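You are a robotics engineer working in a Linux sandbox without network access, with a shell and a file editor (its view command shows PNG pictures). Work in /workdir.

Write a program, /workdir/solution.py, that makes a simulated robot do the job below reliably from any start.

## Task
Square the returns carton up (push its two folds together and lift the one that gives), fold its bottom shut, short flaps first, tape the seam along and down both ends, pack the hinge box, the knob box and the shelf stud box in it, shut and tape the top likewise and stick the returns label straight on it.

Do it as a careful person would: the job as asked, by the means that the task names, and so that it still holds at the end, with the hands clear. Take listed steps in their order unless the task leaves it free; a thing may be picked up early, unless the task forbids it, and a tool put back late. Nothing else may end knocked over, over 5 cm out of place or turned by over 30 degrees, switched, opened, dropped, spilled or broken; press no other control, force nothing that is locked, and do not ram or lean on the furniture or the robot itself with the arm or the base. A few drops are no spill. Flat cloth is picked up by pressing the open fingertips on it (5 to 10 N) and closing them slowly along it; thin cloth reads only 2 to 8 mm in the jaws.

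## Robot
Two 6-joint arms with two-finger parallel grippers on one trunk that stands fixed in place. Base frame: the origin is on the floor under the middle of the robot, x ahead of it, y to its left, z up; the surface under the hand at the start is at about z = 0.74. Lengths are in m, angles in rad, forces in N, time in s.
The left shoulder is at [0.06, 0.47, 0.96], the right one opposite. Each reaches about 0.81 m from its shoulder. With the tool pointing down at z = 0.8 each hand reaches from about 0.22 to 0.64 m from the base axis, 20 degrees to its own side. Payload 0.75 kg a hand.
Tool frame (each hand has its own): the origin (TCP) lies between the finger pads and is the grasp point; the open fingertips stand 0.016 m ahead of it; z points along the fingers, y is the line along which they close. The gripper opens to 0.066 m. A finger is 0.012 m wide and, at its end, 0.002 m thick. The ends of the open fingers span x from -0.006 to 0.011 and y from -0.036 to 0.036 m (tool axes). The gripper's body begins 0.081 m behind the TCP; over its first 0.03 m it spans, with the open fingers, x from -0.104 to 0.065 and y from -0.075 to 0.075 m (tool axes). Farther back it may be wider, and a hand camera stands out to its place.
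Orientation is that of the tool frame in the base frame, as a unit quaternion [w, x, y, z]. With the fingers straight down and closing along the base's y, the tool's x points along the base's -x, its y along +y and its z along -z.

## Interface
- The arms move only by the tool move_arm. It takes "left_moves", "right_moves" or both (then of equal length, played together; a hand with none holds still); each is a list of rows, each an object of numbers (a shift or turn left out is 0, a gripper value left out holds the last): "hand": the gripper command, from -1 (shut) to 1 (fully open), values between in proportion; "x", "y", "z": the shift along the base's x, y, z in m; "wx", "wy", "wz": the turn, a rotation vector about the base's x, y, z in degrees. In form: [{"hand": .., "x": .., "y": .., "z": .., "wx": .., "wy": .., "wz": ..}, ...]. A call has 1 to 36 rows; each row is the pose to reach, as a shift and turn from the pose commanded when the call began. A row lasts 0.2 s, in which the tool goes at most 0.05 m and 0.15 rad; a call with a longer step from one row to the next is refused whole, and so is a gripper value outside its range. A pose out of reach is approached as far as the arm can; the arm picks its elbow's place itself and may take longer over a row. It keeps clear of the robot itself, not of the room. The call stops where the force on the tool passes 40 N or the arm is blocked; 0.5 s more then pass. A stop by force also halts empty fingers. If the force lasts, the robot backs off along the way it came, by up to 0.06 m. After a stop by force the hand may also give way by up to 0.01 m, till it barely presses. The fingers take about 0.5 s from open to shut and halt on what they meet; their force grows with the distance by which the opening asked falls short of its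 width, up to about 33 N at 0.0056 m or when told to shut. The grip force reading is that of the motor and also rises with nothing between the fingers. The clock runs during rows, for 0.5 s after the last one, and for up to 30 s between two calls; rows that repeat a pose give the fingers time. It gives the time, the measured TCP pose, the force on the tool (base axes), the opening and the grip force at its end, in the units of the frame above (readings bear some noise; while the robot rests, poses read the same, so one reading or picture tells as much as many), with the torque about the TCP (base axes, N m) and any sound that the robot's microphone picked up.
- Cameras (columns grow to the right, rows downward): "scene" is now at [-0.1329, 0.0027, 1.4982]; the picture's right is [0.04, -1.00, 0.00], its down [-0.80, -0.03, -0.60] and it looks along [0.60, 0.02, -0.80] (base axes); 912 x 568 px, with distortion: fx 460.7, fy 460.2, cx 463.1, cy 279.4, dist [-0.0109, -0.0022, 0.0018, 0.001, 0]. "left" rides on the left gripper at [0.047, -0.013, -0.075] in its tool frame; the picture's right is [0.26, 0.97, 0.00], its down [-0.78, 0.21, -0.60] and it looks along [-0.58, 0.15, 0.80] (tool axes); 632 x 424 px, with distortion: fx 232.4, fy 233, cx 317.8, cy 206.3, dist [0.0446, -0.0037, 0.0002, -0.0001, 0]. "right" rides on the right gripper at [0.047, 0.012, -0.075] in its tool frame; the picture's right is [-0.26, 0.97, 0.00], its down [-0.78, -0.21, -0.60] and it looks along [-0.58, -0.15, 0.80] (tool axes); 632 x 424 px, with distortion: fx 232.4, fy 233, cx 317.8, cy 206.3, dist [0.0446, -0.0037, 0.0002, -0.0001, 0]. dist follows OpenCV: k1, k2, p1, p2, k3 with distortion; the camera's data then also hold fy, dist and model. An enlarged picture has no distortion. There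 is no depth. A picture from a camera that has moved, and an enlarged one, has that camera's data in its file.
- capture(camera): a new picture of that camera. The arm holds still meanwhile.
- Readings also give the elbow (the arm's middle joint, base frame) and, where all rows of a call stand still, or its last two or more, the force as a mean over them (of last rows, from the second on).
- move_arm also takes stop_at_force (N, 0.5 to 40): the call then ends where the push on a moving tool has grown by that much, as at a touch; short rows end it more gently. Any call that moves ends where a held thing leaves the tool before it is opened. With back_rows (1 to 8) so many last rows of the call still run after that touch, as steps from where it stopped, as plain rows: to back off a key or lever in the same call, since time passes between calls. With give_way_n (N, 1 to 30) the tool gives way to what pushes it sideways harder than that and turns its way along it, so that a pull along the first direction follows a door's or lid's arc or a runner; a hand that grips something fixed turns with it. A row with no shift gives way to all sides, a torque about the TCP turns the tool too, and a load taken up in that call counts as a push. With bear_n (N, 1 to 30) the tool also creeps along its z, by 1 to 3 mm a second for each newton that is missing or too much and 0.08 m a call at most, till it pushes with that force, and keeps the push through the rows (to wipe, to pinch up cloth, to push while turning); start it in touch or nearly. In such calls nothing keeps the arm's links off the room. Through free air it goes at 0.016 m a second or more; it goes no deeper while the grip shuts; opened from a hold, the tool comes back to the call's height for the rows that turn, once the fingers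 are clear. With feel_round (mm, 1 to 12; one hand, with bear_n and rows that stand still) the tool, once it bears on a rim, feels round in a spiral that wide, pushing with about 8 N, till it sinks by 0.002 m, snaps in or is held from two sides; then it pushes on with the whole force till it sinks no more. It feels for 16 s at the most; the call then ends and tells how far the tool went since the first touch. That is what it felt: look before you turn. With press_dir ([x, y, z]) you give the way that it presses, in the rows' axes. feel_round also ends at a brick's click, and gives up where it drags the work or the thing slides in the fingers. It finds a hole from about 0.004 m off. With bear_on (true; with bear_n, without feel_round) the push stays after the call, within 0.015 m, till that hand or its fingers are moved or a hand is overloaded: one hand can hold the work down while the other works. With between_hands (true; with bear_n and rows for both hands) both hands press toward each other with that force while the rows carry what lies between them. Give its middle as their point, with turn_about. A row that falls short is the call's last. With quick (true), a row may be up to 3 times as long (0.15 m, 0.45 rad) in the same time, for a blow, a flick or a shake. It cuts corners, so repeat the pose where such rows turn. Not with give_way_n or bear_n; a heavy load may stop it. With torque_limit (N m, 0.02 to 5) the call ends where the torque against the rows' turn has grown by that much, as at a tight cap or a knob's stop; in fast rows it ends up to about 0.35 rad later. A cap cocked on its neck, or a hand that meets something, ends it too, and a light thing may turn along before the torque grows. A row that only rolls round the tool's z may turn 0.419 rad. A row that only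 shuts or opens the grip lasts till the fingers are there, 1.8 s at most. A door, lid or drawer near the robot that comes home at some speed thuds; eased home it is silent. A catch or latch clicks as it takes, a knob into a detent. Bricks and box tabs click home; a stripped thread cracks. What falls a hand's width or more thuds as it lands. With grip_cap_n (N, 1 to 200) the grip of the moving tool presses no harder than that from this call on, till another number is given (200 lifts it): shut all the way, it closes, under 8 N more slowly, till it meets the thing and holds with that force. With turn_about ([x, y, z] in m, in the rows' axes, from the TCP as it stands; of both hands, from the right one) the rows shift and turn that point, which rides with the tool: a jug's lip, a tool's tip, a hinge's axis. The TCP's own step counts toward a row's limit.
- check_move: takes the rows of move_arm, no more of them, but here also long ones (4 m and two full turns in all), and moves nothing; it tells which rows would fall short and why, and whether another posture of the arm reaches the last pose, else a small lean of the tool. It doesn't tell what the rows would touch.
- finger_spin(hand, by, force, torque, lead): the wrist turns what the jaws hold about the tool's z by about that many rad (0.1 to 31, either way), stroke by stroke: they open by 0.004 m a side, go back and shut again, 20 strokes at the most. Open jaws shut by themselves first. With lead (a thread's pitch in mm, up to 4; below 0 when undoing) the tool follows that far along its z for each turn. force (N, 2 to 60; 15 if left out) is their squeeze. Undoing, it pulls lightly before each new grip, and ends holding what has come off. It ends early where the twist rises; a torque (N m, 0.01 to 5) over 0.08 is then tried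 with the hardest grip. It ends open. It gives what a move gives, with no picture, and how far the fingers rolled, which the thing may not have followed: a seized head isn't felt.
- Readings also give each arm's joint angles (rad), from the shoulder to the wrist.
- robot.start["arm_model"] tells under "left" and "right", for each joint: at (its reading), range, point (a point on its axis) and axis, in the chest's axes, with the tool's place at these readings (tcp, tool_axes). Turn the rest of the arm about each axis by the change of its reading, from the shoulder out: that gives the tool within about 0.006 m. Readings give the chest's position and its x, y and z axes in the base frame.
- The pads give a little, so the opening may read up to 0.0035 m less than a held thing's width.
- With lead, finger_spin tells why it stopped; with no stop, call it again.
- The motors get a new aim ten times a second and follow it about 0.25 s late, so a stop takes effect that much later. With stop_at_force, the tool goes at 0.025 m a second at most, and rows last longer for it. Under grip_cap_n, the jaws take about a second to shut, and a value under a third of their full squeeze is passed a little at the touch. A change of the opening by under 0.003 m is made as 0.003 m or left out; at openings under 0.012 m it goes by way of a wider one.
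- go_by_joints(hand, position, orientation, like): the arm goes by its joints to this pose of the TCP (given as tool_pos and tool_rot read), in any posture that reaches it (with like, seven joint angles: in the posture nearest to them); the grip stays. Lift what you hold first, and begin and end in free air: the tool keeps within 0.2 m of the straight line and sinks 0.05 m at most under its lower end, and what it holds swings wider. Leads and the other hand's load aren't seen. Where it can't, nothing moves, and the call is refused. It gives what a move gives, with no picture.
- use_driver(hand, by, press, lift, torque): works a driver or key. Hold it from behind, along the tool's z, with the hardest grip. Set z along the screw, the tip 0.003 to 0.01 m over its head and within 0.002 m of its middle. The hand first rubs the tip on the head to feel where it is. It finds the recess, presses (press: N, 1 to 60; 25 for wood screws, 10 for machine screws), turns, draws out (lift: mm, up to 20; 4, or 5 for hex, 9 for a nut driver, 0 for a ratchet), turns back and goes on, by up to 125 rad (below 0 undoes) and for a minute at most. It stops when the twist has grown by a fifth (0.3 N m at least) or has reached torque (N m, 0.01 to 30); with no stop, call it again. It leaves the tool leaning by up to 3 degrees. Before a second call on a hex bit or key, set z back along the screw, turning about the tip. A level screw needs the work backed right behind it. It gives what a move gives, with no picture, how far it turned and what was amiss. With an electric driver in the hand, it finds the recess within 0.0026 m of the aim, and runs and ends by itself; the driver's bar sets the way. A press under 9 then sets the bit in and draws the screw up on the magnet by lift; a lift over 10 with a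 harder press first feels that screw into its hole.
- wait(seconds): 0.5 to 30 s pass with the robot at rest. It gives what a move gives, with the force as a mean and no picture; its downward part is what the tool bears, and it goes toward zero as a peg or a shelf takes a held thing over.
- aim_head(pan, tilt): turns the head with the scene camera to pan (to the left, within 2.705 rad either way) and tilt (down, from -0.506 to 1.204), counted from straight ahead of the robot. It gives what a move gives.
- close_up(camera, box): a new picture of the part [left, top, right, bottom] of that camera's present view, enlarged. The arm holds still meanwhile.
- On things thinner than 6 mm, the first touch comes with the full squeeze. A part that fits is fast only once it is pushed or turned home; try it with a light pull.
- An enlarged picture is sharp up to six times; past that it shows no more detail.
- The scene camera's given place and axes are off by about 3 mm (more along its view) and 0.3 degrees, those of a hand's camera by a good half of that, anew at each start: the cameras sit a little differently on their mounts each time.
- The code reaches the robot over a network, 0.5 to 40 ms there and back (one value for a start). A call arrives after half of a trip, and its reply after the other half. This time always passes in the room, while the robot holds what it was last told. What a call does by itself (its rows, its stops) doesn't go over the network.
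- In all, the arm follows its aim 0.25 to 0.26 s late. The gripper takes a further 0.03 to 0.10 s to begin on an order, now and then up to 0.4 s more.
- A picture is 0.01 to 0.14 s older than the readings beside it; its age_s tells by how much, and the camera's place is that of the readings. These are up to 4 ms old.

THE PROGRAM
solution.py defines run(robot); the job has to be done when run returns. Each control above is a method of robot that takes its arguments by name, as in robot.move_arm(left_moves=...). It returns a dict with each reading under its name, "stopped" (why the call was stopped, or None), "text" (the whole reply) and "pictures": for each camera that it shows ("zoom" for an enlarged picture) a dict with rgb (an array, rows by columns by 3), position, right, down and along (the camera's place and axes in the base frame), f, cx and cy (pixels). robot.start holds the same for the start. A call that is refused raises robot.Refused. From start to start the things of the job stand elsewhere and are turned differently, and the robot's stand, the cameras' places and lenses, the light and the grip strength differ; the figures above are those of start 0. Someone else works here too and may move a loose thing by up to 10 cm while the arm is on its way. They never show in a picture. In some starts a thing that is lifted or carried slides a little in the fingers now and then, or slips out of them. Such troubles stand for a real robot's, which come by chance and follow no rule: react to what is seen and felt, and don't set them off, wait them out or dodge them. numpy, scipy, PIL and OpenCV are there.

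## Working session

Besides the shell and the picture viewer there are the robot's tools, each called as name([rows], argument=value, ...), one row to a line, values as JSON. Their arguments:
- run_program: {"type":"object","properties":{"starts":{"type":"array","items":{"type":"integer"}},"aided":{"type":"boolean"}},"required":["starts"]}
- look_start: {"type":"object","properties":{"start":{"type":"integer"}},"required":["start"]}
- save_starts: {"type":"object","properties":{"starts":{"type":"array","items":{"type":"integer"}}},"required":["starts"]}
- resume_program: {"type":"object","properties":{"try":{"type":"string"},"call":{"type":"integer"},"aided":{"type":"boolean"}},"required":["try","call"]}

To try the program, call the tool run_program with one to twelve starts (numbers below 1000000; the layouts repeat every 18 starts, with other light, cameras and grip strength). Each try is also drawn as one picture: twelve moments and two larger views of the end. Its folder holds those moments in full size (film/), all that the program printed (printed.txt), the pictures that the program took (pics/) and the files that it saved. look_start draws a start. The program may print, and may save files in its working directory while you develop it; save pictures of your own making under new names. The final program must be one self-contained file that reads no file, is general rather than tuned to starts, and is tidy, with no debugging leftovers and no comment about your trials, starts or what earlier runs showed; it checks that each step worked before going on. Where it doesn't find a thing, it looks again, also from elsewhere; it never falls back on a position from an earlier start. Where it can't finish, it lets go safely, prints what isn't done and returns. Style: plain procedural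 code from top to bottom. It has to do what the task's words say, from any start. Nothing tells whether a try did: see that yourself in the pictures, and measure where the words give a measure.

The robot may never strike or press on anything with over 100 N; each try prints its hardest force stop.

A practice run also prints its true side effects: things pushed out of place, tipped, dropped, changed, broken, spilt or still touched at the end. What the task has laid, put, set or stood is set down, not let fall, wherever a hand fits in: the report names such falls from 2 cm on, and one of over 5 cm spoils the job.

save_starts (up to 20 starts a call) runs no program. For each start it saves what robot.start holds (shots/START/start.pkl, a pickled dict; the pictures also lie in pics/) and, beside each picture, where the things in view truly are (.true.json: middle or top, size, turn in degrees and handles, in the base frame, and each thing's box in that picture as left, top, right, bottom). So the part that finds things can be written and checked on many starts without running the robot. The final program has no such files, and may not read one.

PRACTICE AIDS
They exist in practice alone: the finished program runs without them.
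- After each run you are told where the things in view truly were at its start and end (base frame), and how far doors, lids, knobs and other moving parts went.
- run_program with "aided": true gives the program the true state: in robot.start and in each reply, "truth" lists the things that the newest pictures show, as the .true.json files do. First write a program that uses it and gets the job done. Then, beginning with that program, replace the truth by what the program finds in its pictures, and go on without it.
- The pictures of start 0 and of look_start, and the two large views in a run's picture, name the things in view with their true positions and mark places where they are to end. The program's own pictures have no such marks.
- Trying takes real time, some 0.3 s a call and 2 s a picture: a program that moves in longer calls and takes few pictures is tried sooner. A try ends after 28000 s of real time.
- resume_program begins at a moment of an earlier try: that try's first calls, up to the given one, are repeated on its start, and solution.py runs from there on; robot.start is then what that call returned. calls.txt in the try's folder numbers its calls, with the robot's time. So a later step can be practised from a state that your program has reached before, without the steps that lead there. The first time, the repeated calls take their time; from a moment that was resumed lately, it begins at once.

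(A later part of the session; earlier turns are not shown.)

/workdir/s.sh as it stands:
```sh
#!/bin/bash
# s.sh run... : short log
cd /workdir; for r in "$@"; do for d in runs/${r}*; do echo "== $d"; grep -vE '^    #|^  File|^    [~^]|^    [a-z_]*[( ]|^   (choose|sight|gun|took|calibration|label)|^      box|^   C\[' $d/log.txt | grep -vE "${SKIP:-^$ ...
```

```bash
cd /workdir; N=48 W=130 ./s.sh 114_start0
```

```text
== runs/114_start0
 c #358 [0.38 -0.063] 3.4 [] m0.98 err [-2 -1] -0.6 th88.1 bb=90 fb=90 lb=92 rb=95 
 stroke -> [0.38 -0.07] 93
 c #371 [0.379 -0.07 ] 77.6 [] m0.98 err [-1 -3] 0.6 th91.6 bb=90 fb=90 lb=92 rb=92 
 stroke -> [0.38 -0.07] 93
 c #384 [0.38 -0.068] 88.6 [] m0.98 err [-1 -3] 0.6 th91.7 bb=90 fb=90 lb=92 rb=91 
 stroke -> [0.37 -0.08] 160
 c #398 [0.363 -0.078] 157.8 [] m0.98 err [-4 -2] -0.2 th89.7 bb=90 fb=90 lb=92 rb=91 
MARK 398 arrange t=527 O[0.367 -0.076 0.866] y158.0 th89.7 bb=90 fb=90 lb=92 rb=91 
 c #399 [0.363 -0.078] -22.0 [] m0.98 err [-4 -2] 0.0 th89.7 bb=90 fb=90 lb=92 rb=91 
MARK 420 take_gun t=553 O[0.367 -0.076 0.866] y158.0 th89.7 bb=90 fb=90 lb=92 
 c #455 [0.363 -0.079] -21.7 [] m0.94 err [-3 -3] 0.3 th89.7 bb=90 fb=90 lb=92 rb=91 
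 tape #456 #.######## near wall True
 wall done
MARK 495 put_gun_back t=626 O[0.364 -0.07 0.866] y160.0 th89.7 bb=90 fb=90 lb=92 
 SHORT #497 left hand out of reach, approached as far as the arm can: row 1 (row 1: the arm can't take that pose from this posture
 c #502 [0.363 -0.073] -19.4 [] m0.98 
 tape #503 ########## near wall True
 c #504 [0.363 -0.073] -19.6 [] m0.98 
 stroke -> [0.38 -0.07] 3
 c #517 [0.379 -0.063] 2.3 [] m0.98 err [-2 -2] -0.7 th89.7 bb=90 fb=90 lb=92 rb=91 
 stroke -> [0.38 -0.07] 93
 c #531 [0.374 -0.071] 76.2 [] m0.98 err [0 -3] 0.2 th89.7 bb=90 fb=90 lb=92 rb=91 
 stroke -> [0.38 -0.07] 93
 c #545 [0.382 -0.067] 87.1 [] m0.98 err [-1 -2] 0.1 th89.8 bb=90 fb=90 lb=92 rb=91 
 stroke -> [0.37 -0.07] 160
 c #559 [0.364 -0.066] 158.5 [] m0.98 err [-2 -3] 0.5 th89.7 bb=90 fb=90 lb=92 rb=91 
MARK 559 arrange t=693 O[0.366 -0.063 0.866] y-22.0 th89.7 bb=90 fb=90 lb=92 rb=91 
 c #561 [0.364 -0.066] -21.6 [] m0.98 
 tape #562 ########## near wall True
MARK 562 tape_seam t=698 
 c #563 [0.364 -0.066] -21.6 [] m0.98 
 stroke -> [0.37 -0.07] 0
 c #577 [0.367 -0.063] -1.6 [] m0.98 err [-1 -2] -0.6 th89.7 bb=90 fb=90 lb=92 rb=91 
MARK 577 arrange t=714 O[0.369 -0.061 0.866] y-1.0 th89.7 bb=90 fb=90 lb=92 rb=91 
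 STOP #584 stopped in row 13 (right hand): the force on the tool passed its limit at 40 N (the readings are from after the stop); 
Trying again, because the carton has caught on something
 c #591 [0.338 -0.057] -3.7 [] m0.97 
 stroke -> [0.37 -0.06] 0
 c #606 [0.373 -0.054] 0.4 [] m0.96 err [-2 -1] 0.4 th89.6 bb=90 fb=90 lb=90 
MARK 606 arrange t=766 O[0.374 -0.053 0.792] y-180.0 th89.6 bb=90 fb=90 lb=90 
 STOP #613 stopped in row 10 (right hand): the force on the tool passed its limit at 62 N (the readings are from after the stop); 
Trying again, because the carton has caught on something
 c #620 [0.383 -0.058] 13.1 [] m0.97 
 stroke -> [0.38 -0.06] 0
 c #635 [0.378 -0.061] -0.1 [] m0.95 err [-3 -1] 0.9 th89.6 bb=90 bt=4 lb=90 
MARK 635 arrange t=816 O[0.381 -0.06 0.792] y179.0 th89.6 bb=90 bt=4 lb=90 
 STOP #641 stopped in row 13 (left hand): the force on the tool passed its limit at 55 N (the readings are from after the stop); t
Stopped, because the carton has caught on something Not done: packing the boxes, folding its top shut, taping its top, labelling i
```

```bash
cd /workdir && N=200 W=130 ./s.sh 114_start0 | head -42; ls runs/114_start0 runs/114_start0/film; sed -n 578,592p runs/114_start0/calls.txt | cut -c1-200
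```

```text
== runs/114_start0
 hinge box #9 [0.339 0.206] -56 err [1 -2] -0.2
 knob box #11 [0.326 0.055] 24 err [1 -3] 0.3
 shelf stud box #13 [0.533 0.035] -64 err [2 -3] -0.5
 c #15 [0.373 -0.215] -89.9 [] m0.95 
 c #16 [0.373 -0.216] -90.2 [] m0.95 
 hinge box #52 [0.337 0.206] -56 err [-1 -2] 0.2
 knob box #53 [0.325 0.055] 24 err [-0 -3] 0.2
 shelf stud box #54 [0.53 0.035] -63 err [-1 -3] -0.4
 c #56 [0.371 -0.216] -89.7 [] m0.95 
 c #57 [0.371 -0.216] -89.8 [] m0.95 
MARK 57 get_bearings t=57 
 knob box #58 [0.324 0.055] 23 err [-1 -3] -1.5
 knob box #81 [0.415 0.302] -29 err [-1 -2] -0.6
MARK 81 shift_box t=88 
 shelf stud box #82 [0.53 0.035] -64 err [-1 -3] -0.5
 MOVED #95 shelf stud box [-14 6 0] 0 hand 0.04
 shelf stud box #98 [0.508 0.042] -64 err [-1 -3] -1.0
MARK 98 shift_box t=108 
 shelf stud box #99 [0.508 0.042] -63 err [-1 -3] -0.0
 shelf stud box #124 [0.596 0.322] -30 err [-1 -3] -1.4
MARK 124 shift_box t=138 
 c #125 [0.371 -0.214] -89.9 [] m0.95 
 c #153 [0.368 -0.19 ] -88.6 [46] m0.97 err [-3 -26] 0.3 th43.4 
MARK 153 push_folds t=190 O[0.371 -0.164 0.795] y-88.9 th43.4 
 c #155 [0.368 -0.19 ] -88.8 [46] m0.97 err [-3 -25] 0.1 th43.4 
MARK 165 stand_up t=216 O[0.346 -0.175 0.866] y-81.0 th41.2 
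 c #166 [0.347 -0.18 ] -80.6 [42 0 -0 -0 -1] m0.99 err [1 -5] 0.4 th41.2 
 c #181 [0.358 -0.071] -91.3 [94 2 -0 1 -2] m0.98 
MARK 181 make_square t=256 
 c #182 [0.359 -0.073] -90.9 [93 2 0 -0 0] m0.98 
MARK 189 lay_short_flaps t=275 O[0.356 -0.072 0.866] y-93.0 th90.2 lb=76 rb=61 
 c #190 [0.356 -0.074] -92.7 [1 1 71 71] m0.98 err [1 -2] 0.3 th90.2 lb=76 rb=61 
MARK 190 arrange t=275 O[0.356 -0.072 0.866] y-93.0 th90.2 lb=76 rb=61 
 c #191 [0.356 -0.074] -92.7 [1 0 71 70] m0.98 err [0 -2] 0.3 th90.2 lb=76 rb=61 
MARK 198 sink_short_flaps t=307 O[0.354 -0.071 0.866] y-93.0 th89.9 lb=92 rb=91 
 c #199 [0.354 -0.072] -92.5 [1 2 91 90] m0.98 err [1 -1] 0.5 th89.9 lb=92 rb=91 
 stroke -> [0.37 -0.07] -20
 c #213 [0.366 -0.069] -24.7 [1 0 79 99] m0.96 err [-2 -2] 0.3 th87.4 lb=92 rb=91 
MARK 213 arrange t=325 O[0.367 -0.067 0.866] y-25.0 th87.4 lb=92 rb=91 
 c #214 [0.365 -0.068] -24.5 [1 1 78 90] m0.96 err [-2 -1] 0.5 th87.4 lb=92 rb=91 
 raised flap False th88.1 bb=90 fb=90 ft=7 lb=92 rb=95 
runs/114_start0:
calls.txt
film
film.png
log.txt
pics
pics.pkl
printed.txt
solution.py
states.pkl

runs/114_start0/film:
00_0s.png
01_6s.png
02_43s.png
03_77s.png
04_114s.png
05_160s.png
06_261s.png
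07_381s.png
08_530s.png
09_621s.png
10_732s.png
11_850s.png
578 721.3 s move_arm
579 722.0 s move_arm
580 722.8 s move_arm
581 722.8 s close_up
582 724.6 s move_arm
583 732.4 s move_arm
584 735.5 s move_arm
585 737.5 s wait
586 739.2 s move_arm
587 740.8 s move_arm
588 742.9 s move_arm
589 744.9 s move_arm
590 749.1 s move_arm
591 750.6 s close_up
592 755.5 s move_arm
```

View /workdir/runs/114_start0/film.png

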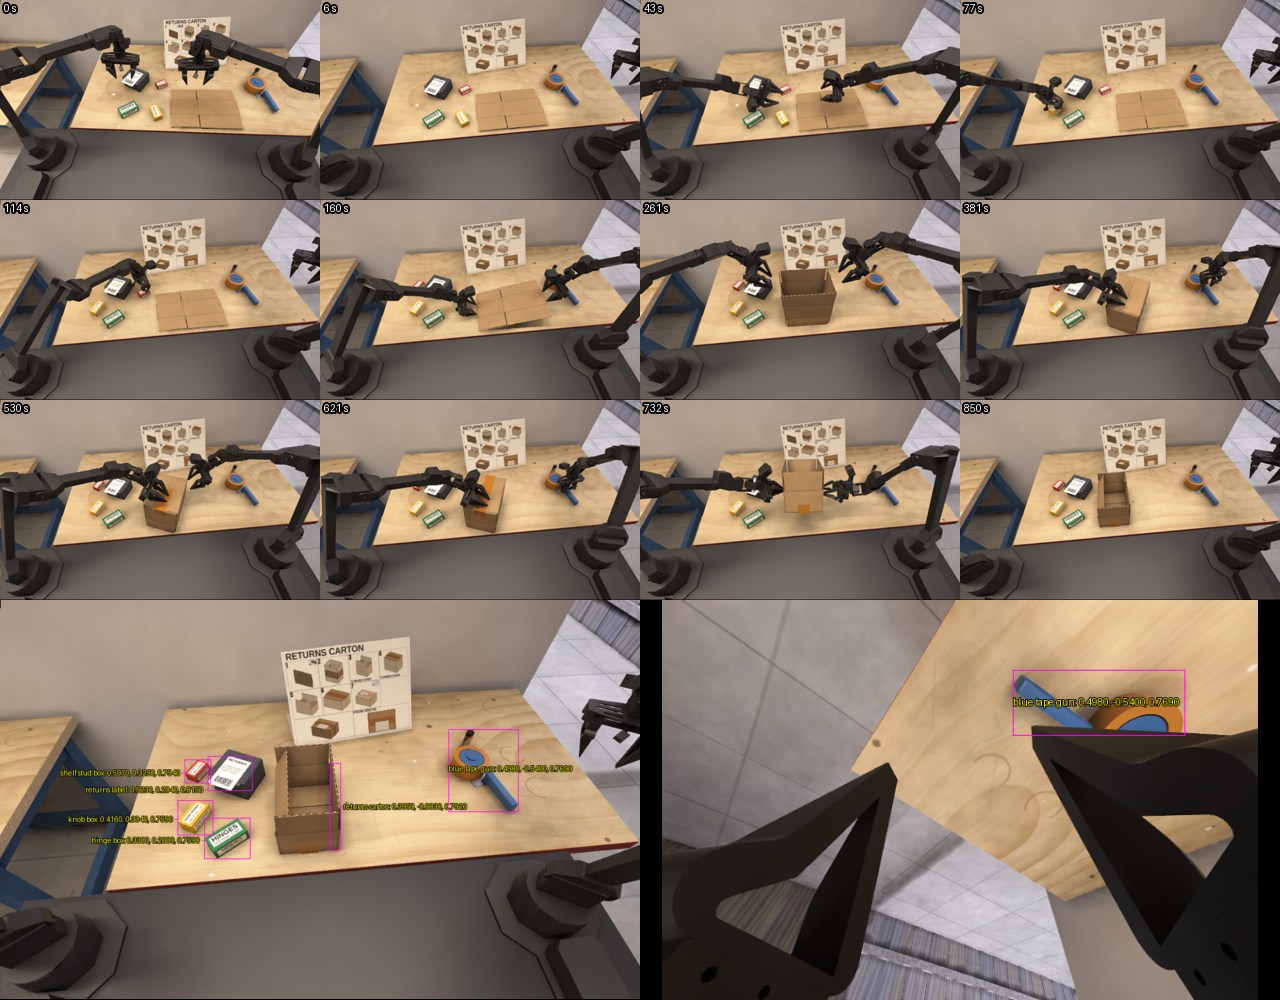

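```bash
cd /workdir && N=42 W=130 ./s.sh 114_start1; N=34 W=130 ./s.sh 114_start5
```

```text
== runs/114_start1
 c #746 [0.354 -0.048] 161.1 [] m0.98 err [1 -2] 0.1 th88.5 bb=90 fb=90 lb=90 rb=91 
MARK 746 arrange t=902 O[0.353 -0.046 0.866] y-19.0 th88.5 bb=90 fb=90 lb=90 rb=91 
 c #748 [0.355 -0.048] -18.8 [] m0.98 
 tape #749 ########## near wall True
MARK 749 tape_seam t=906 
 c #750 [0.356 -0.048] -18.8 [] m0.98 
 stroke -> [0.36 -0.05] 0
 c #764 [0.358 -0.046] 5.1 [] m0.98 err [-0 -1] -0.9 th88.5 bb=90 fb=90 lb=90 rb=91 
MARK 764 arrange t=922 O[0.358 -0.045 0.866] y6.0 th88.5 bb=90 fb=90 lb=90 rb=91 
MARK 772 turn_over t=946 O[0.344 -0.056 0.793] y-174.0 th88.5 bb=90 fb=90 lb=90 rb=90 
 c #773 [0.345 -0.057] 5.9 [0 3 5 3] m0.97 err [1 -1] -0.1 th88.5 bb=90 fb=90 rb=90 
MARK 779 spread_flaps t=956 O[0.339 -0.055 0.793] y-174.0 th88.5 bb=90 bt=-56 fb=90 ft=-65 
 hinge box #780 [0.263 0.247] -2 err [1 -0] 0.7
 c #789 [0.341 -0.055] 6.0 [-61 -52 -0 3] m0.95 err [2 0] -0.0 th88.5 bt=-56 fb=90 ft=-65 rb=90 
MARK 805 pack_box t=987 O[0.34 -0.055 0.792] y-174.0 th88.5 bb=90 bt=-56 fb=90 ft=-65 lb=90 
 knob box #806 [0.297 0.379] 31 err [4 1] 2.2
 MOVED #807 knob box [-45 52 0] 4 hand 0.08
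 MOVED #808 knob box [-14 17 0] 0 hand 0.10
Trying again, because the knob box is not under the hand
 knob box #828 [0.231 0.45 ] 33 err [-3 3] 0.2
 c #837 [0.341 -0.053] 6.7 [-58 -50 -3 4] m0.92 err [1 2] 0.7 th88.5 bt=-56 
MARK 855 pack_box t=1045 O[0.338 -0.056 0.792] y-174.0 th88.5 bb=90 bt=-56 fb=90 ft=-65 rb=90 
 MOVED #859 returns carton [16 13 0] 1 hand 0.55
 MOVED #859 hinge box [13 13 0] 1 hand 0.63
 MOVED #859 knob box [16 12 0] 0 hand 0.61
 shelf stud box #866 [0.585 0.252] -58 err [4 -3] -0.3
 c #880 [0.354 -0.042] 6.9 [-61 -50 -3 3] m0.93 err [1 1] -0.1 th88.5 bb=90 bt=-55 fb=90 lb=90 
Trying again, because the shelf stud box has landed on something
 shelf stud box #904 [0.585 0.251] -59 err [3 -2] -0.7
 c #918 [0.302 -0.071] 11.4 [-62 -48 1 3] m0.90 err [-0 3] -0.6 th88.5 bb=90 bt=-55 lb=90 
MARK 929 pack_box t=1129 O[0.295 -0.089 0.792] y-175.0 th88.5 bb=90 bt=-55 fb=90 ft=-65 lb=90 lt=9 
 c #930 [0.289 -0.088] -50.4 [-52 -41 -2 -5] m0.83 err [-7 1] -55.4 th88.5 bb=90 bt=-55 fb=90 ft=-65 lb=90 lt=9 
 approach #934: truly (array([0.295, -0.089, 0.792]), np.float64(-175.0)) -> (array([0.295, -0.089, 0.792]), np.float64(-175.0)) s
Trying again, because the carton has been moved
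 c #941 [0.3 -0.089] 4.7 [-50 -46 -3 14] m0.88 
MARK 948 fold_short t=1183 O[0.299 -0.086 0.792] y-174.0 th88.5 bb=90 bt=-55 fb=90 ft=-65 lb=90 lt=82 rt=87 
 c #949 [0.301 -0.088] 5.6 [-55 -53 88 89] m0.95 err [2 -2] -0.4 th88.5 bb=90 bt=-55 fb=90 ft=-65 lb=90 lt=82 rb=90 rt=87 
 STOP #964 stopped in row 1 (left hand): the force on the tool passed its limit at 40 N (the readings are from after the stop); th
Trying again, because the long flaps do not come down
 c #971 [0.297 -0.079] 4.9 [-4 62 102 90] m0.95 
 STOP #986 stopped in row 1 (left hand): the force on the tool passed its limit at 40 N (the readings are from after the stop); th
Stopped, because the long flaps do not come down Not done: folding its top shut, taping its top, labelling it.
== runs/114_start5
MARK 752 arrange t=884 O[0.426 -0.033 0.866] y159.0 th91.0 bb=90 fb=90 lb=92 rb=91 
MARK 761 turn_over t=910 O[0.432 0.028 0.792] y-19.0 th91.1 bb=90 fb=90 
 c #762 [0.434 0.033] -18.5 [1 1 6 4] m0.98 err [2 5] 0.5 th91.1 bb=90 fb=90 
MARK 769 spread_flaps t=921 O[0.427 0.029 0.792] y-19.0 th91.0 bb=90 bt=-64 fb=90 ft=-56 
 hinge box #770 [0.442 0.315] 29 err [0 5] -0.1
 c #781 [0.427 0.031] -19.7 [-60 -53 3 4] m0.97 err [1 2] -0.7 th91.0 bb=90 bt=-64 ft=-56 rb=90 
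MARK 798 pack_box t=954 O[0.427 0.021 0.792] y-20.0 th91.0 bb=90 bt=-64 fb=90 ft=-56 rb=90 
 knob box #799 [0.597 0.318] -0 err [-1 5] -0.2
 c #809 [0.428 0.023] -20.5 [-60 -55 0 5] m0.95 err [2 2] -0.5 th91.0 bb=90 bt=-64 ft=-56 rb=90 
MARK 822 pack_box t=984 O[0.427 0.022 0.792] y-20.0 th91.0 bb=90 bt=-64 fb=90 ft=-56 lb=90 
 shelf stud box #823 [0.342 0.379] 32 err [-2 5] 0.6
 c #835 [0.428 0.024] -21.2 [-60 -53 -1 5] m0.96 err [1 2] -1.2 th91.0 bb=90 bt=-64 ft=-56 lb=90 rb=90 
MARK 853 pack_box t=1018 O[0.427 0.022 0.792] y-20.0 th91.0 bb=90 bt=-64 fb=90 ft=-56 rb=90 
 c #854 [0.428 0.025] -21.4 [-61 -57 -3 9] m0.92 err [2 2] -1.4 th91.0 bb=90 bt=-64 fb=90 ft=-56 rb=90 
 MOVED #859 hinge box [-19 15 0] 1 hand 0.10
 MOVED #859 knob box [-18 15 1] 2 hand 0.09
 MOVED #859 shelf stud box [-17 15 -1] -1 hand 0.10
 MOVED #861 hinge box [-35 -4 0] -1 hand 0.16
 MOVED #861 knob box [-34 -2 0] -1 hand 0.17
 MOVED #861 shelf stud box [-35 -3 0] -1 hand 0.14
MARK 861 fold_short t=1050 O[0.375 0.034 0.792] y-22.0 th91.0 bt=-64 fb=90 ft=-55 lb=90 lt=76 rb=90 rt=17 
 c #862 [0.378 0.035] -23.0 [-59 -59 84 88] m0.90 err [3 1] -1.0 th91.0 bt=-64 fb=90 ft=-55 lb=90 lt=76 rb=90 rt=17 
 approach #866: truly (array([0.375, 0.034, 0.792]), np.float64(-22.0)) -> (array([0.358, 0.035, 0.792]), np.float64(-23.0)) seen 
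Trying again, because the carton has been moved
 c #873 [0.36 0.035] -24.0 [-59 -53 86 87] m0.91 
 STOP #885 stopped in row 2 (left hand): the arm was blocked (hand on something outside); the commanded pose is now the measured o
Trying again, because the long flaps jam on the short ones
 c #892 [0.366 0.046] -22.6 [21 -13 79 79] m0.91 
MARK 898 spread_flaps t=1107 O[0.361 0.042 0.792] y-23.0 th91.0 bb=90 bt=-66 fb=90 ft=-61 lt=76 rt=16 
 c #899 [0.362 0.044] -24.1 [-63 -57 80 82] m0.91 err [1 2] -1.1 th91.0 bb=90 bt=-66 fb=90 ft=-61 lt=76 rt=16 
MARK 905 fold_short t=1138 O[0.314 0.059 0.792] y-27.0 th91.0 bt=-66 fb=90 ft=-61 lb=90 lt=77 rb=90 rt=17 
 c #906 [0.314 0.06 ] -28.2 [-61 -61 89 89] m0.90 err [0 0] -1.2 th91.0 bt=-66 fb=90 ft=-61 lb=90 lt=77 rb=90 rt=17 
 STOP #917 stopped in row 2 (right hand): the force on the tool passed its limit at 40 N (the readings are from after the stop); t
Stopped, because the long flaps jam on the short ones Not done: folding its top shut, taping its top, labelling it.
```

```bash
cd /workdir && SKIP='^   carton|stroke|arrange' N=50 W=130 ./s.sh 114_start2; N=22 W=130 ./s.sh 114_start4; N=22 W=130 ./s.sh 114_start6
```

```text
== runs/114_start2
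 knob box #100 [0.345 0.42 ] 32 err [0 2] 0.8
MARK 100 shift_box t=117 
 shelf stud box #101 [0.553 0.09 ] 21 err [0 -1] -1.5
 shelf stud box #127 [0.55 0.403] -60 err [1 1] 0.3
MARK 127 shift_box t=149 
MARK 139 drag_flat t=163 O[0.425 -0.085 0.746] y-91.7 th2.0 
MARK 175 push_folds t=216 O[0.43 -0.044 0.794] y-91.1 th42.4 
MARK 186 stand_up t=241 
MARK 202 make_square t=280 
MARK 210 lay_short_flaps t=298 O[0.402 -0.052 0.866] y-88.0 th90.0 lb=63 rb=62 
MARK 218 sink_short_flaps t=330 O[0.398 -0.052 0.866] y-88.0 th89.7 lb=92 rb=92 
 raised flap False th89.2 bb=79 fb=90 lb=92 rb=92 
MARK 263 fold_long t=373 O[0.417 -0.039 0.866] y-20.0 th89.2 bb=79 fb=90 lb=92 rb=92 
MARK 272 take_gun t=390 w89.2 bb=79 fb=90 lb=92 
 tape #307 .....##### near wall False
 wall done
MARK 350 put_gun_back t=465 w89.2 bb=90 fb=90 lb=92 
 SHORT #352 left hand out of reach, approached as far as the arm can: row 1 (row 1: the arm can't take that pose from this posture
 tape #358 .....##### near wall False
MARK 436 take_gun t=554 w89.6 bb=90 fb=90 lb=92 
 tape #459 #####.... near wall False
 tape #481 #####...# near wall False
 tape #514 ########## near wall False
 wall done
MARK 560 put_gun_back t=662 w89.6 bb=90 fb=90 lb=92 
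 SHORT #562 left hand out of reach, approached as far as the arm can: row 1 (row 1: the arm can't take that pose from this posture
 tape #568 ########## near wall False
MARK 644 take_gun t=753 w89.6 bb=90 fb=90 lb=91 
 wall done
MARK 694 put_gun_back t=806 w89.6 bb=90 fb=90 lb=91 
 SHORT #696 left hand out of reach, approached as far as the arm can: row 1 (row 1: the arm can't take that pose from this posture
 tape #702 ########## near wall False
MARK 778 take_gun t=895 w89.6 bb=90 fb=90 lb=91 
 wall done
MARK 824 put_gun_back t=945 w89.6 bb=90 fb=90 lb=91 
 SHORT #826 left hand out of reach, approached as far as the arm can: row 1 (row 1: the arm can't take that pose from this posture
 tape #832 ########## near wall True
 tape #891 ########## near wall False
MARK 972 take_gun t=1097 w89.6 bb=90 fb=90 lb=91 
 wall done
MARK 1018 put_gun_back t=1146 w89.6 bb=90 fb=90 lb=91 
 SHORT #1020 left hand out of reach, approached as far as the arm can: row 1 (row 1: the arm can't take that pose from this postur
 tape #1026 ########## near wall True
 tape #1082 ########## near wall False
MARK 1161 take_gun t=1295 w89.6 bb=90 fb=90 lb=91 
 wall done
MARK 1209 put_gun_back t=1345 w89.6 bb=90 fb=90 lb=91 
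 SHORT #1211 left hand out of reach, approached as far as the arm can: row 1 (row 1: the arm can't take that pose from this postur
 tape #1217 ########## near wall True
Stopped, because the tape has gaps Not done: taping its bottom, packing the boxes, folding its top shut, taping its top, labelling
== runs/114_start4
 knob box #57 [0.382 0.103] 11 err [-3 -1] 0.6
 knob box #79 [0.342 0.262] 30 err [-5 -1] -0.3
MARK 79 shift_box t=91 
 knob box #80 [0.342 0.262] 30 err [-5 -1] -0.0
 knob box #102 [0.343 0.26 ] 29 err [-3 -1] -0.0
MARK 102 shift_box t=122 
 knob box #103 [0.343 0.26 ] 30 err [-3 -1] 0.9
 MOVED #104 knob box [67 -3 0] -1 hand 0.08
Trying again, because the knob box is not under the hand
 knob box #115 [0.414 0.257] 29 err [-3 -1] 0.6
 knob box #138 [0.381 0.299] 30 err [-4 -1] 0.0
MARK 138 shift_box t=168 
 hinge box #139 [0.5 0.21] -84 err [-3 -0] 1.5
 STOP #147 stopped in row 4 (left hand): the force on the tool passed its limit at 41 N (the readings are from after the stop); th
 hinge box #158 [0.52 0.325] -61 err [-3 1] 1.2
MARK 158 shift_box t=193 
 shelf stud box #159 [0.614 0.061] 2 err [-2 -0] 0.4
Trying again, because no hand can get at the shelf stud box
 shelf stud box #166 [0.614 0.061] 2 err [-2 -0] 0.2
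Trying again, because no hand can get at the shelf stud box
 shelf stud box #173 [0.614 0.061] 2 err [-2 -0] 0.2
Stopped, because no hand can get at the shelf stud box Not done: clearing the table, squaring the carton up, folding its bottom sh
== runs/114_start6
 tape #806 ########## near wall True
MARK 806 tape_seam t=911 
 c #807 [0.413 -0.031] -20.9 [] m0.98 
MARK 807 arrange t=911 
MARK 816 turn_over t=936 O[0.433 0.023 0.792] y159.0 th90.6 bb=90 fb=90 rb=90 
 c #817 [0.444 0.022] -20.8 [0 1 3 4] m0.97 err [11 -1] 0.2 th90.6 bb=90 fb=90 rb=90 
MARK 824 spread_flaps t=947 O[0.434 0.025 0.792] y160.0 th90.6 bb=90 bt=-58 fb=90 ft=-63 
 hinge box #825 [0.458 0.282] -32 err [10 1] 0.7
 c #836 [0.441 0.023] -20.3 [-56 -56 4 3] m0.90 err [7 -2] -0.3 th90.6 bb=90 bt=-58 fb=90 ft=-63 
MARK 851 pack_box t=977 O[0.435 0.023 0.792] y160.0 th90.6 bb=90 bt=-58 fb=90 ft=-62 lb=90 
 knob box #852 [0.301 0.303] 31 err [8 2] -0.6
 c #863 [0.442 0.02 ] -20.1 [-55 -53 -3 2] m0.88 err [7 -3] -0.1 th90.6 bt=-58 fb=90 ft=-62 lb=90 rb=90 
MARK 877 pack_box t=1009 O[0.438 0.022 0.792] y160.0 th90.6 bb=90 bt=-58 fb=90 ft=-62 lb=90 
 shelf stud box #890 [0.58 0.154] -2 err [2 -4] -1.5
 MOVED #891 returns carton [-14 -22 0] 0 hand 0.26
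 MOVED #891 hinge box [-13 -22 0] -1 hand 0.20
 MOVED #891 knob box [-13 -22 0] 0 hand 0.21
Trying again, because the fingers have missed the shelf stud box
 shelf stud box #921 [0.581 0.154] -1 err [3 -4] -0.9
Trying again, because the fingers have missed the shelf stud box
 shelf stud box #952 [0.58 0.154] -1 err [2 -4] -0.7
Stopped, because the fingers have missed the shelf stud box Not done: packing the boxes, folding its top shut, taping its top, lab
```

```bash
cd /workdir && grep -E 'err|calibration|STOP|Try|took|box-tip' runs/114_start6/log.txt | sed 's/  */ /g' | cut -c1-100 | awk 'NR<32 || NR%6==0' | head -50; grep -E 'aim_head' runs/114_start6/calls.txt
```

```text
 label [0.564 0.308] -6 err [ 7. -2.] -0.7
 gun [ 0.44 -0.402] 14 err [ 4. -1.] -0.2 1
 hinge box #9 [0.456 0.28 ] -33 err [ 8. -1.] 0.0
 knob box #11 [0.377 0.113] -16 err [ 7. -0.] 1.1
 shelf stud box #13 [0.533 0.16 ] 52 err [ 7. -2.] -1.9
 calibration eye [ 0. 0. -2.] [ 0.1 -0.1 -0.1] [-0.8 0.2 -0.3 2.3 -0.7 -0.4] [ 0.5 -0.1 -0.6 -1.8 0.
 label [0.567 0.31 ] -5 err [10. -0.] 0.0
 gun [ 0.443 -0.402] 14 err [ 7. -1.] 0.1 1
 hinge box #51 [0.458 0.282] -33 err [10. 1.] 0.3
 knob box #52 [0.378 0.113] -16 err [8. 0.] 1.0
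 shelf stud box #53 [0.536 0.162] 52 err [10. 0.] -1.5
 knob box #57 [0.378 0.113] -16 err [8. 0.] 0.8
 took knob box -16 16 #66 l[0.376 0.117 0.802] lag[ 4 -9 15] F[ 0 1 -4] o44 r[ 0.283 -0.623 1.033] l
 box-tip [ 13. -1. -10.] 2
 knob box #78 [0.301 0.303] 32 err [8. 2.] -0.3
 shelf stud box #79 [0.535 0.162] 52 err [ 9. -0.] -1.6
 took shelf stud box 52 16 #86 l[0.528 0.175 0.8 ] lag[ 5 -6 20] F[ 1 -1 -3] o41 r[ 0.283 -0.623 1.0
 box-tip [16. 1. -4.] 2
 STOP #88 stopped in row 2 (left hand): the held thing left the tool; the commanded pose is now the 
Trying again, because the shelf stud box has slipped
 shelf stud box #99 [0.582 0.17 ] 4 err [11. 1.] 0.9
 took shelf stud box 4 16 #111 l[0.576 0.175 0.796] lag[ 3 -4 14] F[ 0 -1 -3] o41 r[ 0.28 -0.626 1.0
 box-tip [14. 0. -6.] 2
 shelf stud box #128 [0.589 0.159] 3 err [10. 1.] 2.3
 shelf stud box #129 [0.589 0.159] 3 err [10. 1.] 2.4
 took shelf stud box 3 16 #142 l[0.585 0.162 0.798] lag[ 2 -4 17] F[-1 0 -2] o41 r[ 0.28 -0.626 1.02
 box-tip [14. 0. -5.] 1
 shelf stud box #155 [0.589 0.158] 2 err [10. 0.] 1.7
 shelf stud box #156 [0.589 0.159] 2 err [10. 1.] 1.7
 took shelf stud box 2 16 #168 l[0.586 0.16 0.799] lag[ 1 -4 18] F[ 0 -1 -2] o41 r[ 0.28 -0.626 1.02
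 box-tip [13. 0. -5.] 2
 shelf stud box #209 [0.589 0.16 ] 1 err [11. 0.] 1.5
 took shelf stud box 2 16 #249 l[0.588 0.161 0.798] lag[ 2 -4 18] F[ 1 0 -3] o41 r[ 0.28 -0.626 1.02
 shelf stud box #290 [0.588 0.158] 1 err [10. 0.] 1.5
 carton #398 [ 0.393 -0.057] -96.9 [32.] m0.96 err [ 5. -13.] -0.6 th30.3 
 carton #460 [ 0.401 -0.039] -21.2 [-0. 0. 83. 90.] m0.97 err [ 8. -2.] -0.2 th87.4 lb=86 rb=92 
 carton #604 [ 0.402 -0.026] 3.7 [] m0.98 err [ 6. -1.] -0.3 th89.2 bb=90 fb=90 lb=90 rb=91 
 gun by hand [ 0.447 -0.413] 14 err [ 4. -2.] -0.5
 carton #803 [ 0.413 -0.031] 159.1 [] m0.98 err [ 7. -2.] 0.1 th90.6 bb=90 fb=90 lb=90 rb=91 
 knob box #852 [0.301 0.303] 31 err [8. 2.] -0.6
 shelf stud box #921 [0.581 0.154] -1 err [ 3. -4.] -0.9
2 4.7 s aim_head
881 1015.0 s aim_head
883 1016.3 s aim_head
885 1017.9 s aim_head
887 1019.2 s aim_head
909 1054.7 s aim_head
912 1056.7 s aim_head
914 1058.0 s aim_head
916 1059.6 s aim_head
918 1061.0 s aim_head
940 1095.9 s aim_head
943 1097.9 s aim_head
945 1099.2 s aim_head
947 1100.9 s aim_head
949 1102.2 s aim_head
```

View /workdir/runs/114_start6/film/11_1135s.png

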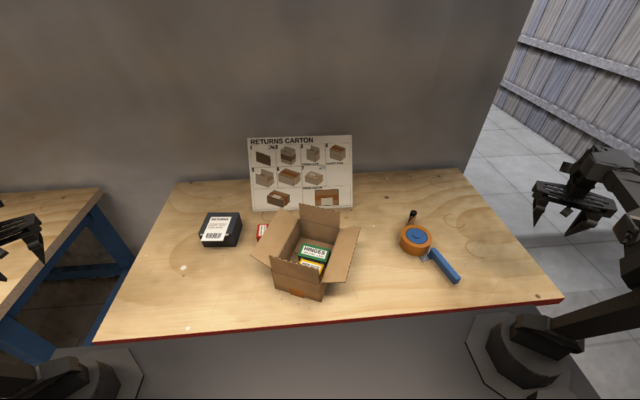

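```bash
cd /workdir && awk '/MARK 972/,/MARK 1018/' runs/114_start2/log.txt | sed 's/  */ /g; s/\. / /g; s/\.\]/]/g; s/\[ /[/g' | cut -c1-120 | tail -32; for r in 0 1 5 6; do echo start $r; grep -E 'tape #|wall done' runs/114_start$r/log.txt | sed 's/ *tape #[0-9]* //; s/near wall //; s/ *wall done/W/' | tr '\n' '|'; echo; done
```

```text
 #983 [72 1 9] lag[3 6 6] F[0 1 -2] M0.09 o21.8 TRUE [74 0 10] t100 sw-1 C[1 -1] -0
 #984 [72 3 9] lag[3 4 0] F[1 1 1] M0.26 o21.8 TRUE [73 4 10] t101 sw0 C[1 -1] -0
 #985 [70 5 9] lag[4 2 -5] F[0 1 3] M0.35 o21.8 TRUE [73 5 10] t101 sw1 C[1 -1] -0
 #986 [71 6 8] lag[4 1 -8] F[-1 0 5] M0.48 o21.8 TRUE [72 4 10] t101 sw1 C[1 -1] -0
 sight #987 roller [3 -1 1] turn [-0 1 0]
 #988 [147 1 -28] lag[3 5 9] F[1 2 -2] M0.03 o21.8 TRUE [147 1 -29] t106 sw-2 C[1 -1] -0
 #989 [146 -2 -35] lag[0 8 16] F[1 2 -4] M0.05 o21.8 TRUE [146 -1 -36] t106 sw-2 C[1 -1] -0
 #990 [141 -4 -42] lag[-1 11 26] F[5 3 -5] M0.04 o21.8 TRUE [143 -3 -43] t107 sw-3 C[1 -1] -0
 #991 [136 -1 -39] lag[0 9 30] F[4 5 -6] M-0.01 o21.8 TRUE [137 -1 -40] t107 sw-3 C[1 -1] -0
 #992 [133 0 -32] lag[-2 8 29] F[4 5 -6] M0.00 o21.8 TRUE [135 2 -34] t106 sw-3 C[1 -1] -0
 #993 [125 -1 -31] lag[0 9 29] F[4 6 -5] M0.03 o21.8 TRUE [127 -0 -33] t107 sw-3 C[1 -1] -0
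 #994 [124 -2 -29] lag[-4 11 29] F[6 5 -5] M-0.03 o21.8 TRUE [125 -3 -31] t107 sw-3 C[1 -1] -0
 #995 [124 -2 -29] lag[-8 12 30] F[4 5 -4] M-0.20 o21.8 TRUE [125 -3 -30] t106 sw-3 C[1 -1] -0
 #996 [122 -1 -28] lag[-12 14 30] F[6 5 -6] M-0.28 o21.8 TRUE [125 -2 -31] t106 sw-3 C[1 -1] -0
 #997 [121 0 -28] lag[-15 15 30] F[7 6 -6] M-0.39 o21.8 TRUE [124 -1 -31] t105 sw-3 C[1 -1] -0
 #998 [120 1 -28] lag[-19 15 30] F[9 4 -5] M-0.47 o21.8 TRUE [124 1 -32] t104 sw-3 C[1 -1] -0
 #999 [116 2 -27] lag[-19 15 28] F[7 5 -5] M-0.51 o22.1 TRUE [124 1 -32] t103 sw-3 C[1 -1] -0
 #1000 [112 3 -27] lag[-19 15 28] F[7 5 -5] M-0.54 o22.5 TRUE [125 1 -34] t102 sw-3 C[0 -0] -0
 #1001 [110 3 -27] lag[-19 14 27] F[8 6 -5] M-0.55 o22.7 TRUE [126 3 -36] t101 sw-3 C[0 -0] -0
 #1002 [108 3 -23] lag[-20 14 29] F[7 5 -6] M-0.56 o22.7 TRUE [125 1 -33] t100 sw-2 C[0 -0] -0
 #1003 [106 3 -17] lag[-21 13 30] F[7 5 -6] M-0.56 o22.9 TRUE [126 3 -28] t99 sw-2 C[0 -0] -0
 #1004 [104 2 -12] lag[-21 14 30] F[6 5 -6] M-0.61 o23.1 TRUE [125 2 -23] t99 sw-2 C[0 -0] -0
 #1005 [102 1 -8] lag[-20 15 33] F[6 3 -6] M-0.60 o23.1 TRUE [126 3 -21] t98 sw-2 C[0 -0] -0
 #1006 [100 0 -5] lag[-20 16 36] F[5 2 -8] M-0.60 o23.3 TRUE [126 1 -19] t98 sw-2 C[0 -0] -0
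 #1007 [99 -2 -2] lag[-21 19 38] F[4 0 -7] M-0.60 o23.3 TRUE [125 -1 -16] t98 sw-3 C[0 -0] -0
 #1008 [97 0 4] lag[-20 18 39] F[4 1 -7] M-0.65 o23.5 TRUE [126 2 -11] t97 sw-3 C[0 -0] -0
 #1009 [97 0 9] lag[-20 18 40] F[4 0 -7] M-0.64 o23.5 TRUE [124 2 -6] t97 sw-3 C[0 -0] -0
 #1010 [85 4 64] lag[0 4 25] F[3 6 -3] M0.02 o21.8 TRUE [85 32 58] t97 sw6 C[0 -0] -0
 wall done
 #1014 [416 -288 -142] lag[3 7 4] F[1 1 -2] M0.09 o21.8 TRUE [422 -279 -155] t2 sw38 C[0 -0] -0
 gun [0.494 -0.451] 5 err [0 4] 0.3 1
MARK 1018 put_gun_back t=1146 real=1562 w89.6 bb=90 fb=90 lb=91 
start 0
....###### False|W|....###### False|#.######## True|W|########## True|########## True|
start 1
..#..##### False|W|.....##### False|#.#.###### True|W|########## True|########## False|W|########## True|########## True|
start 5
.....##### False|W|.....##### False|########## False|W|########## False|W|########## True|########## True|
start 6
..#.###### False|W|.....##### False|#.######## True|W|########## True|########## True|
```

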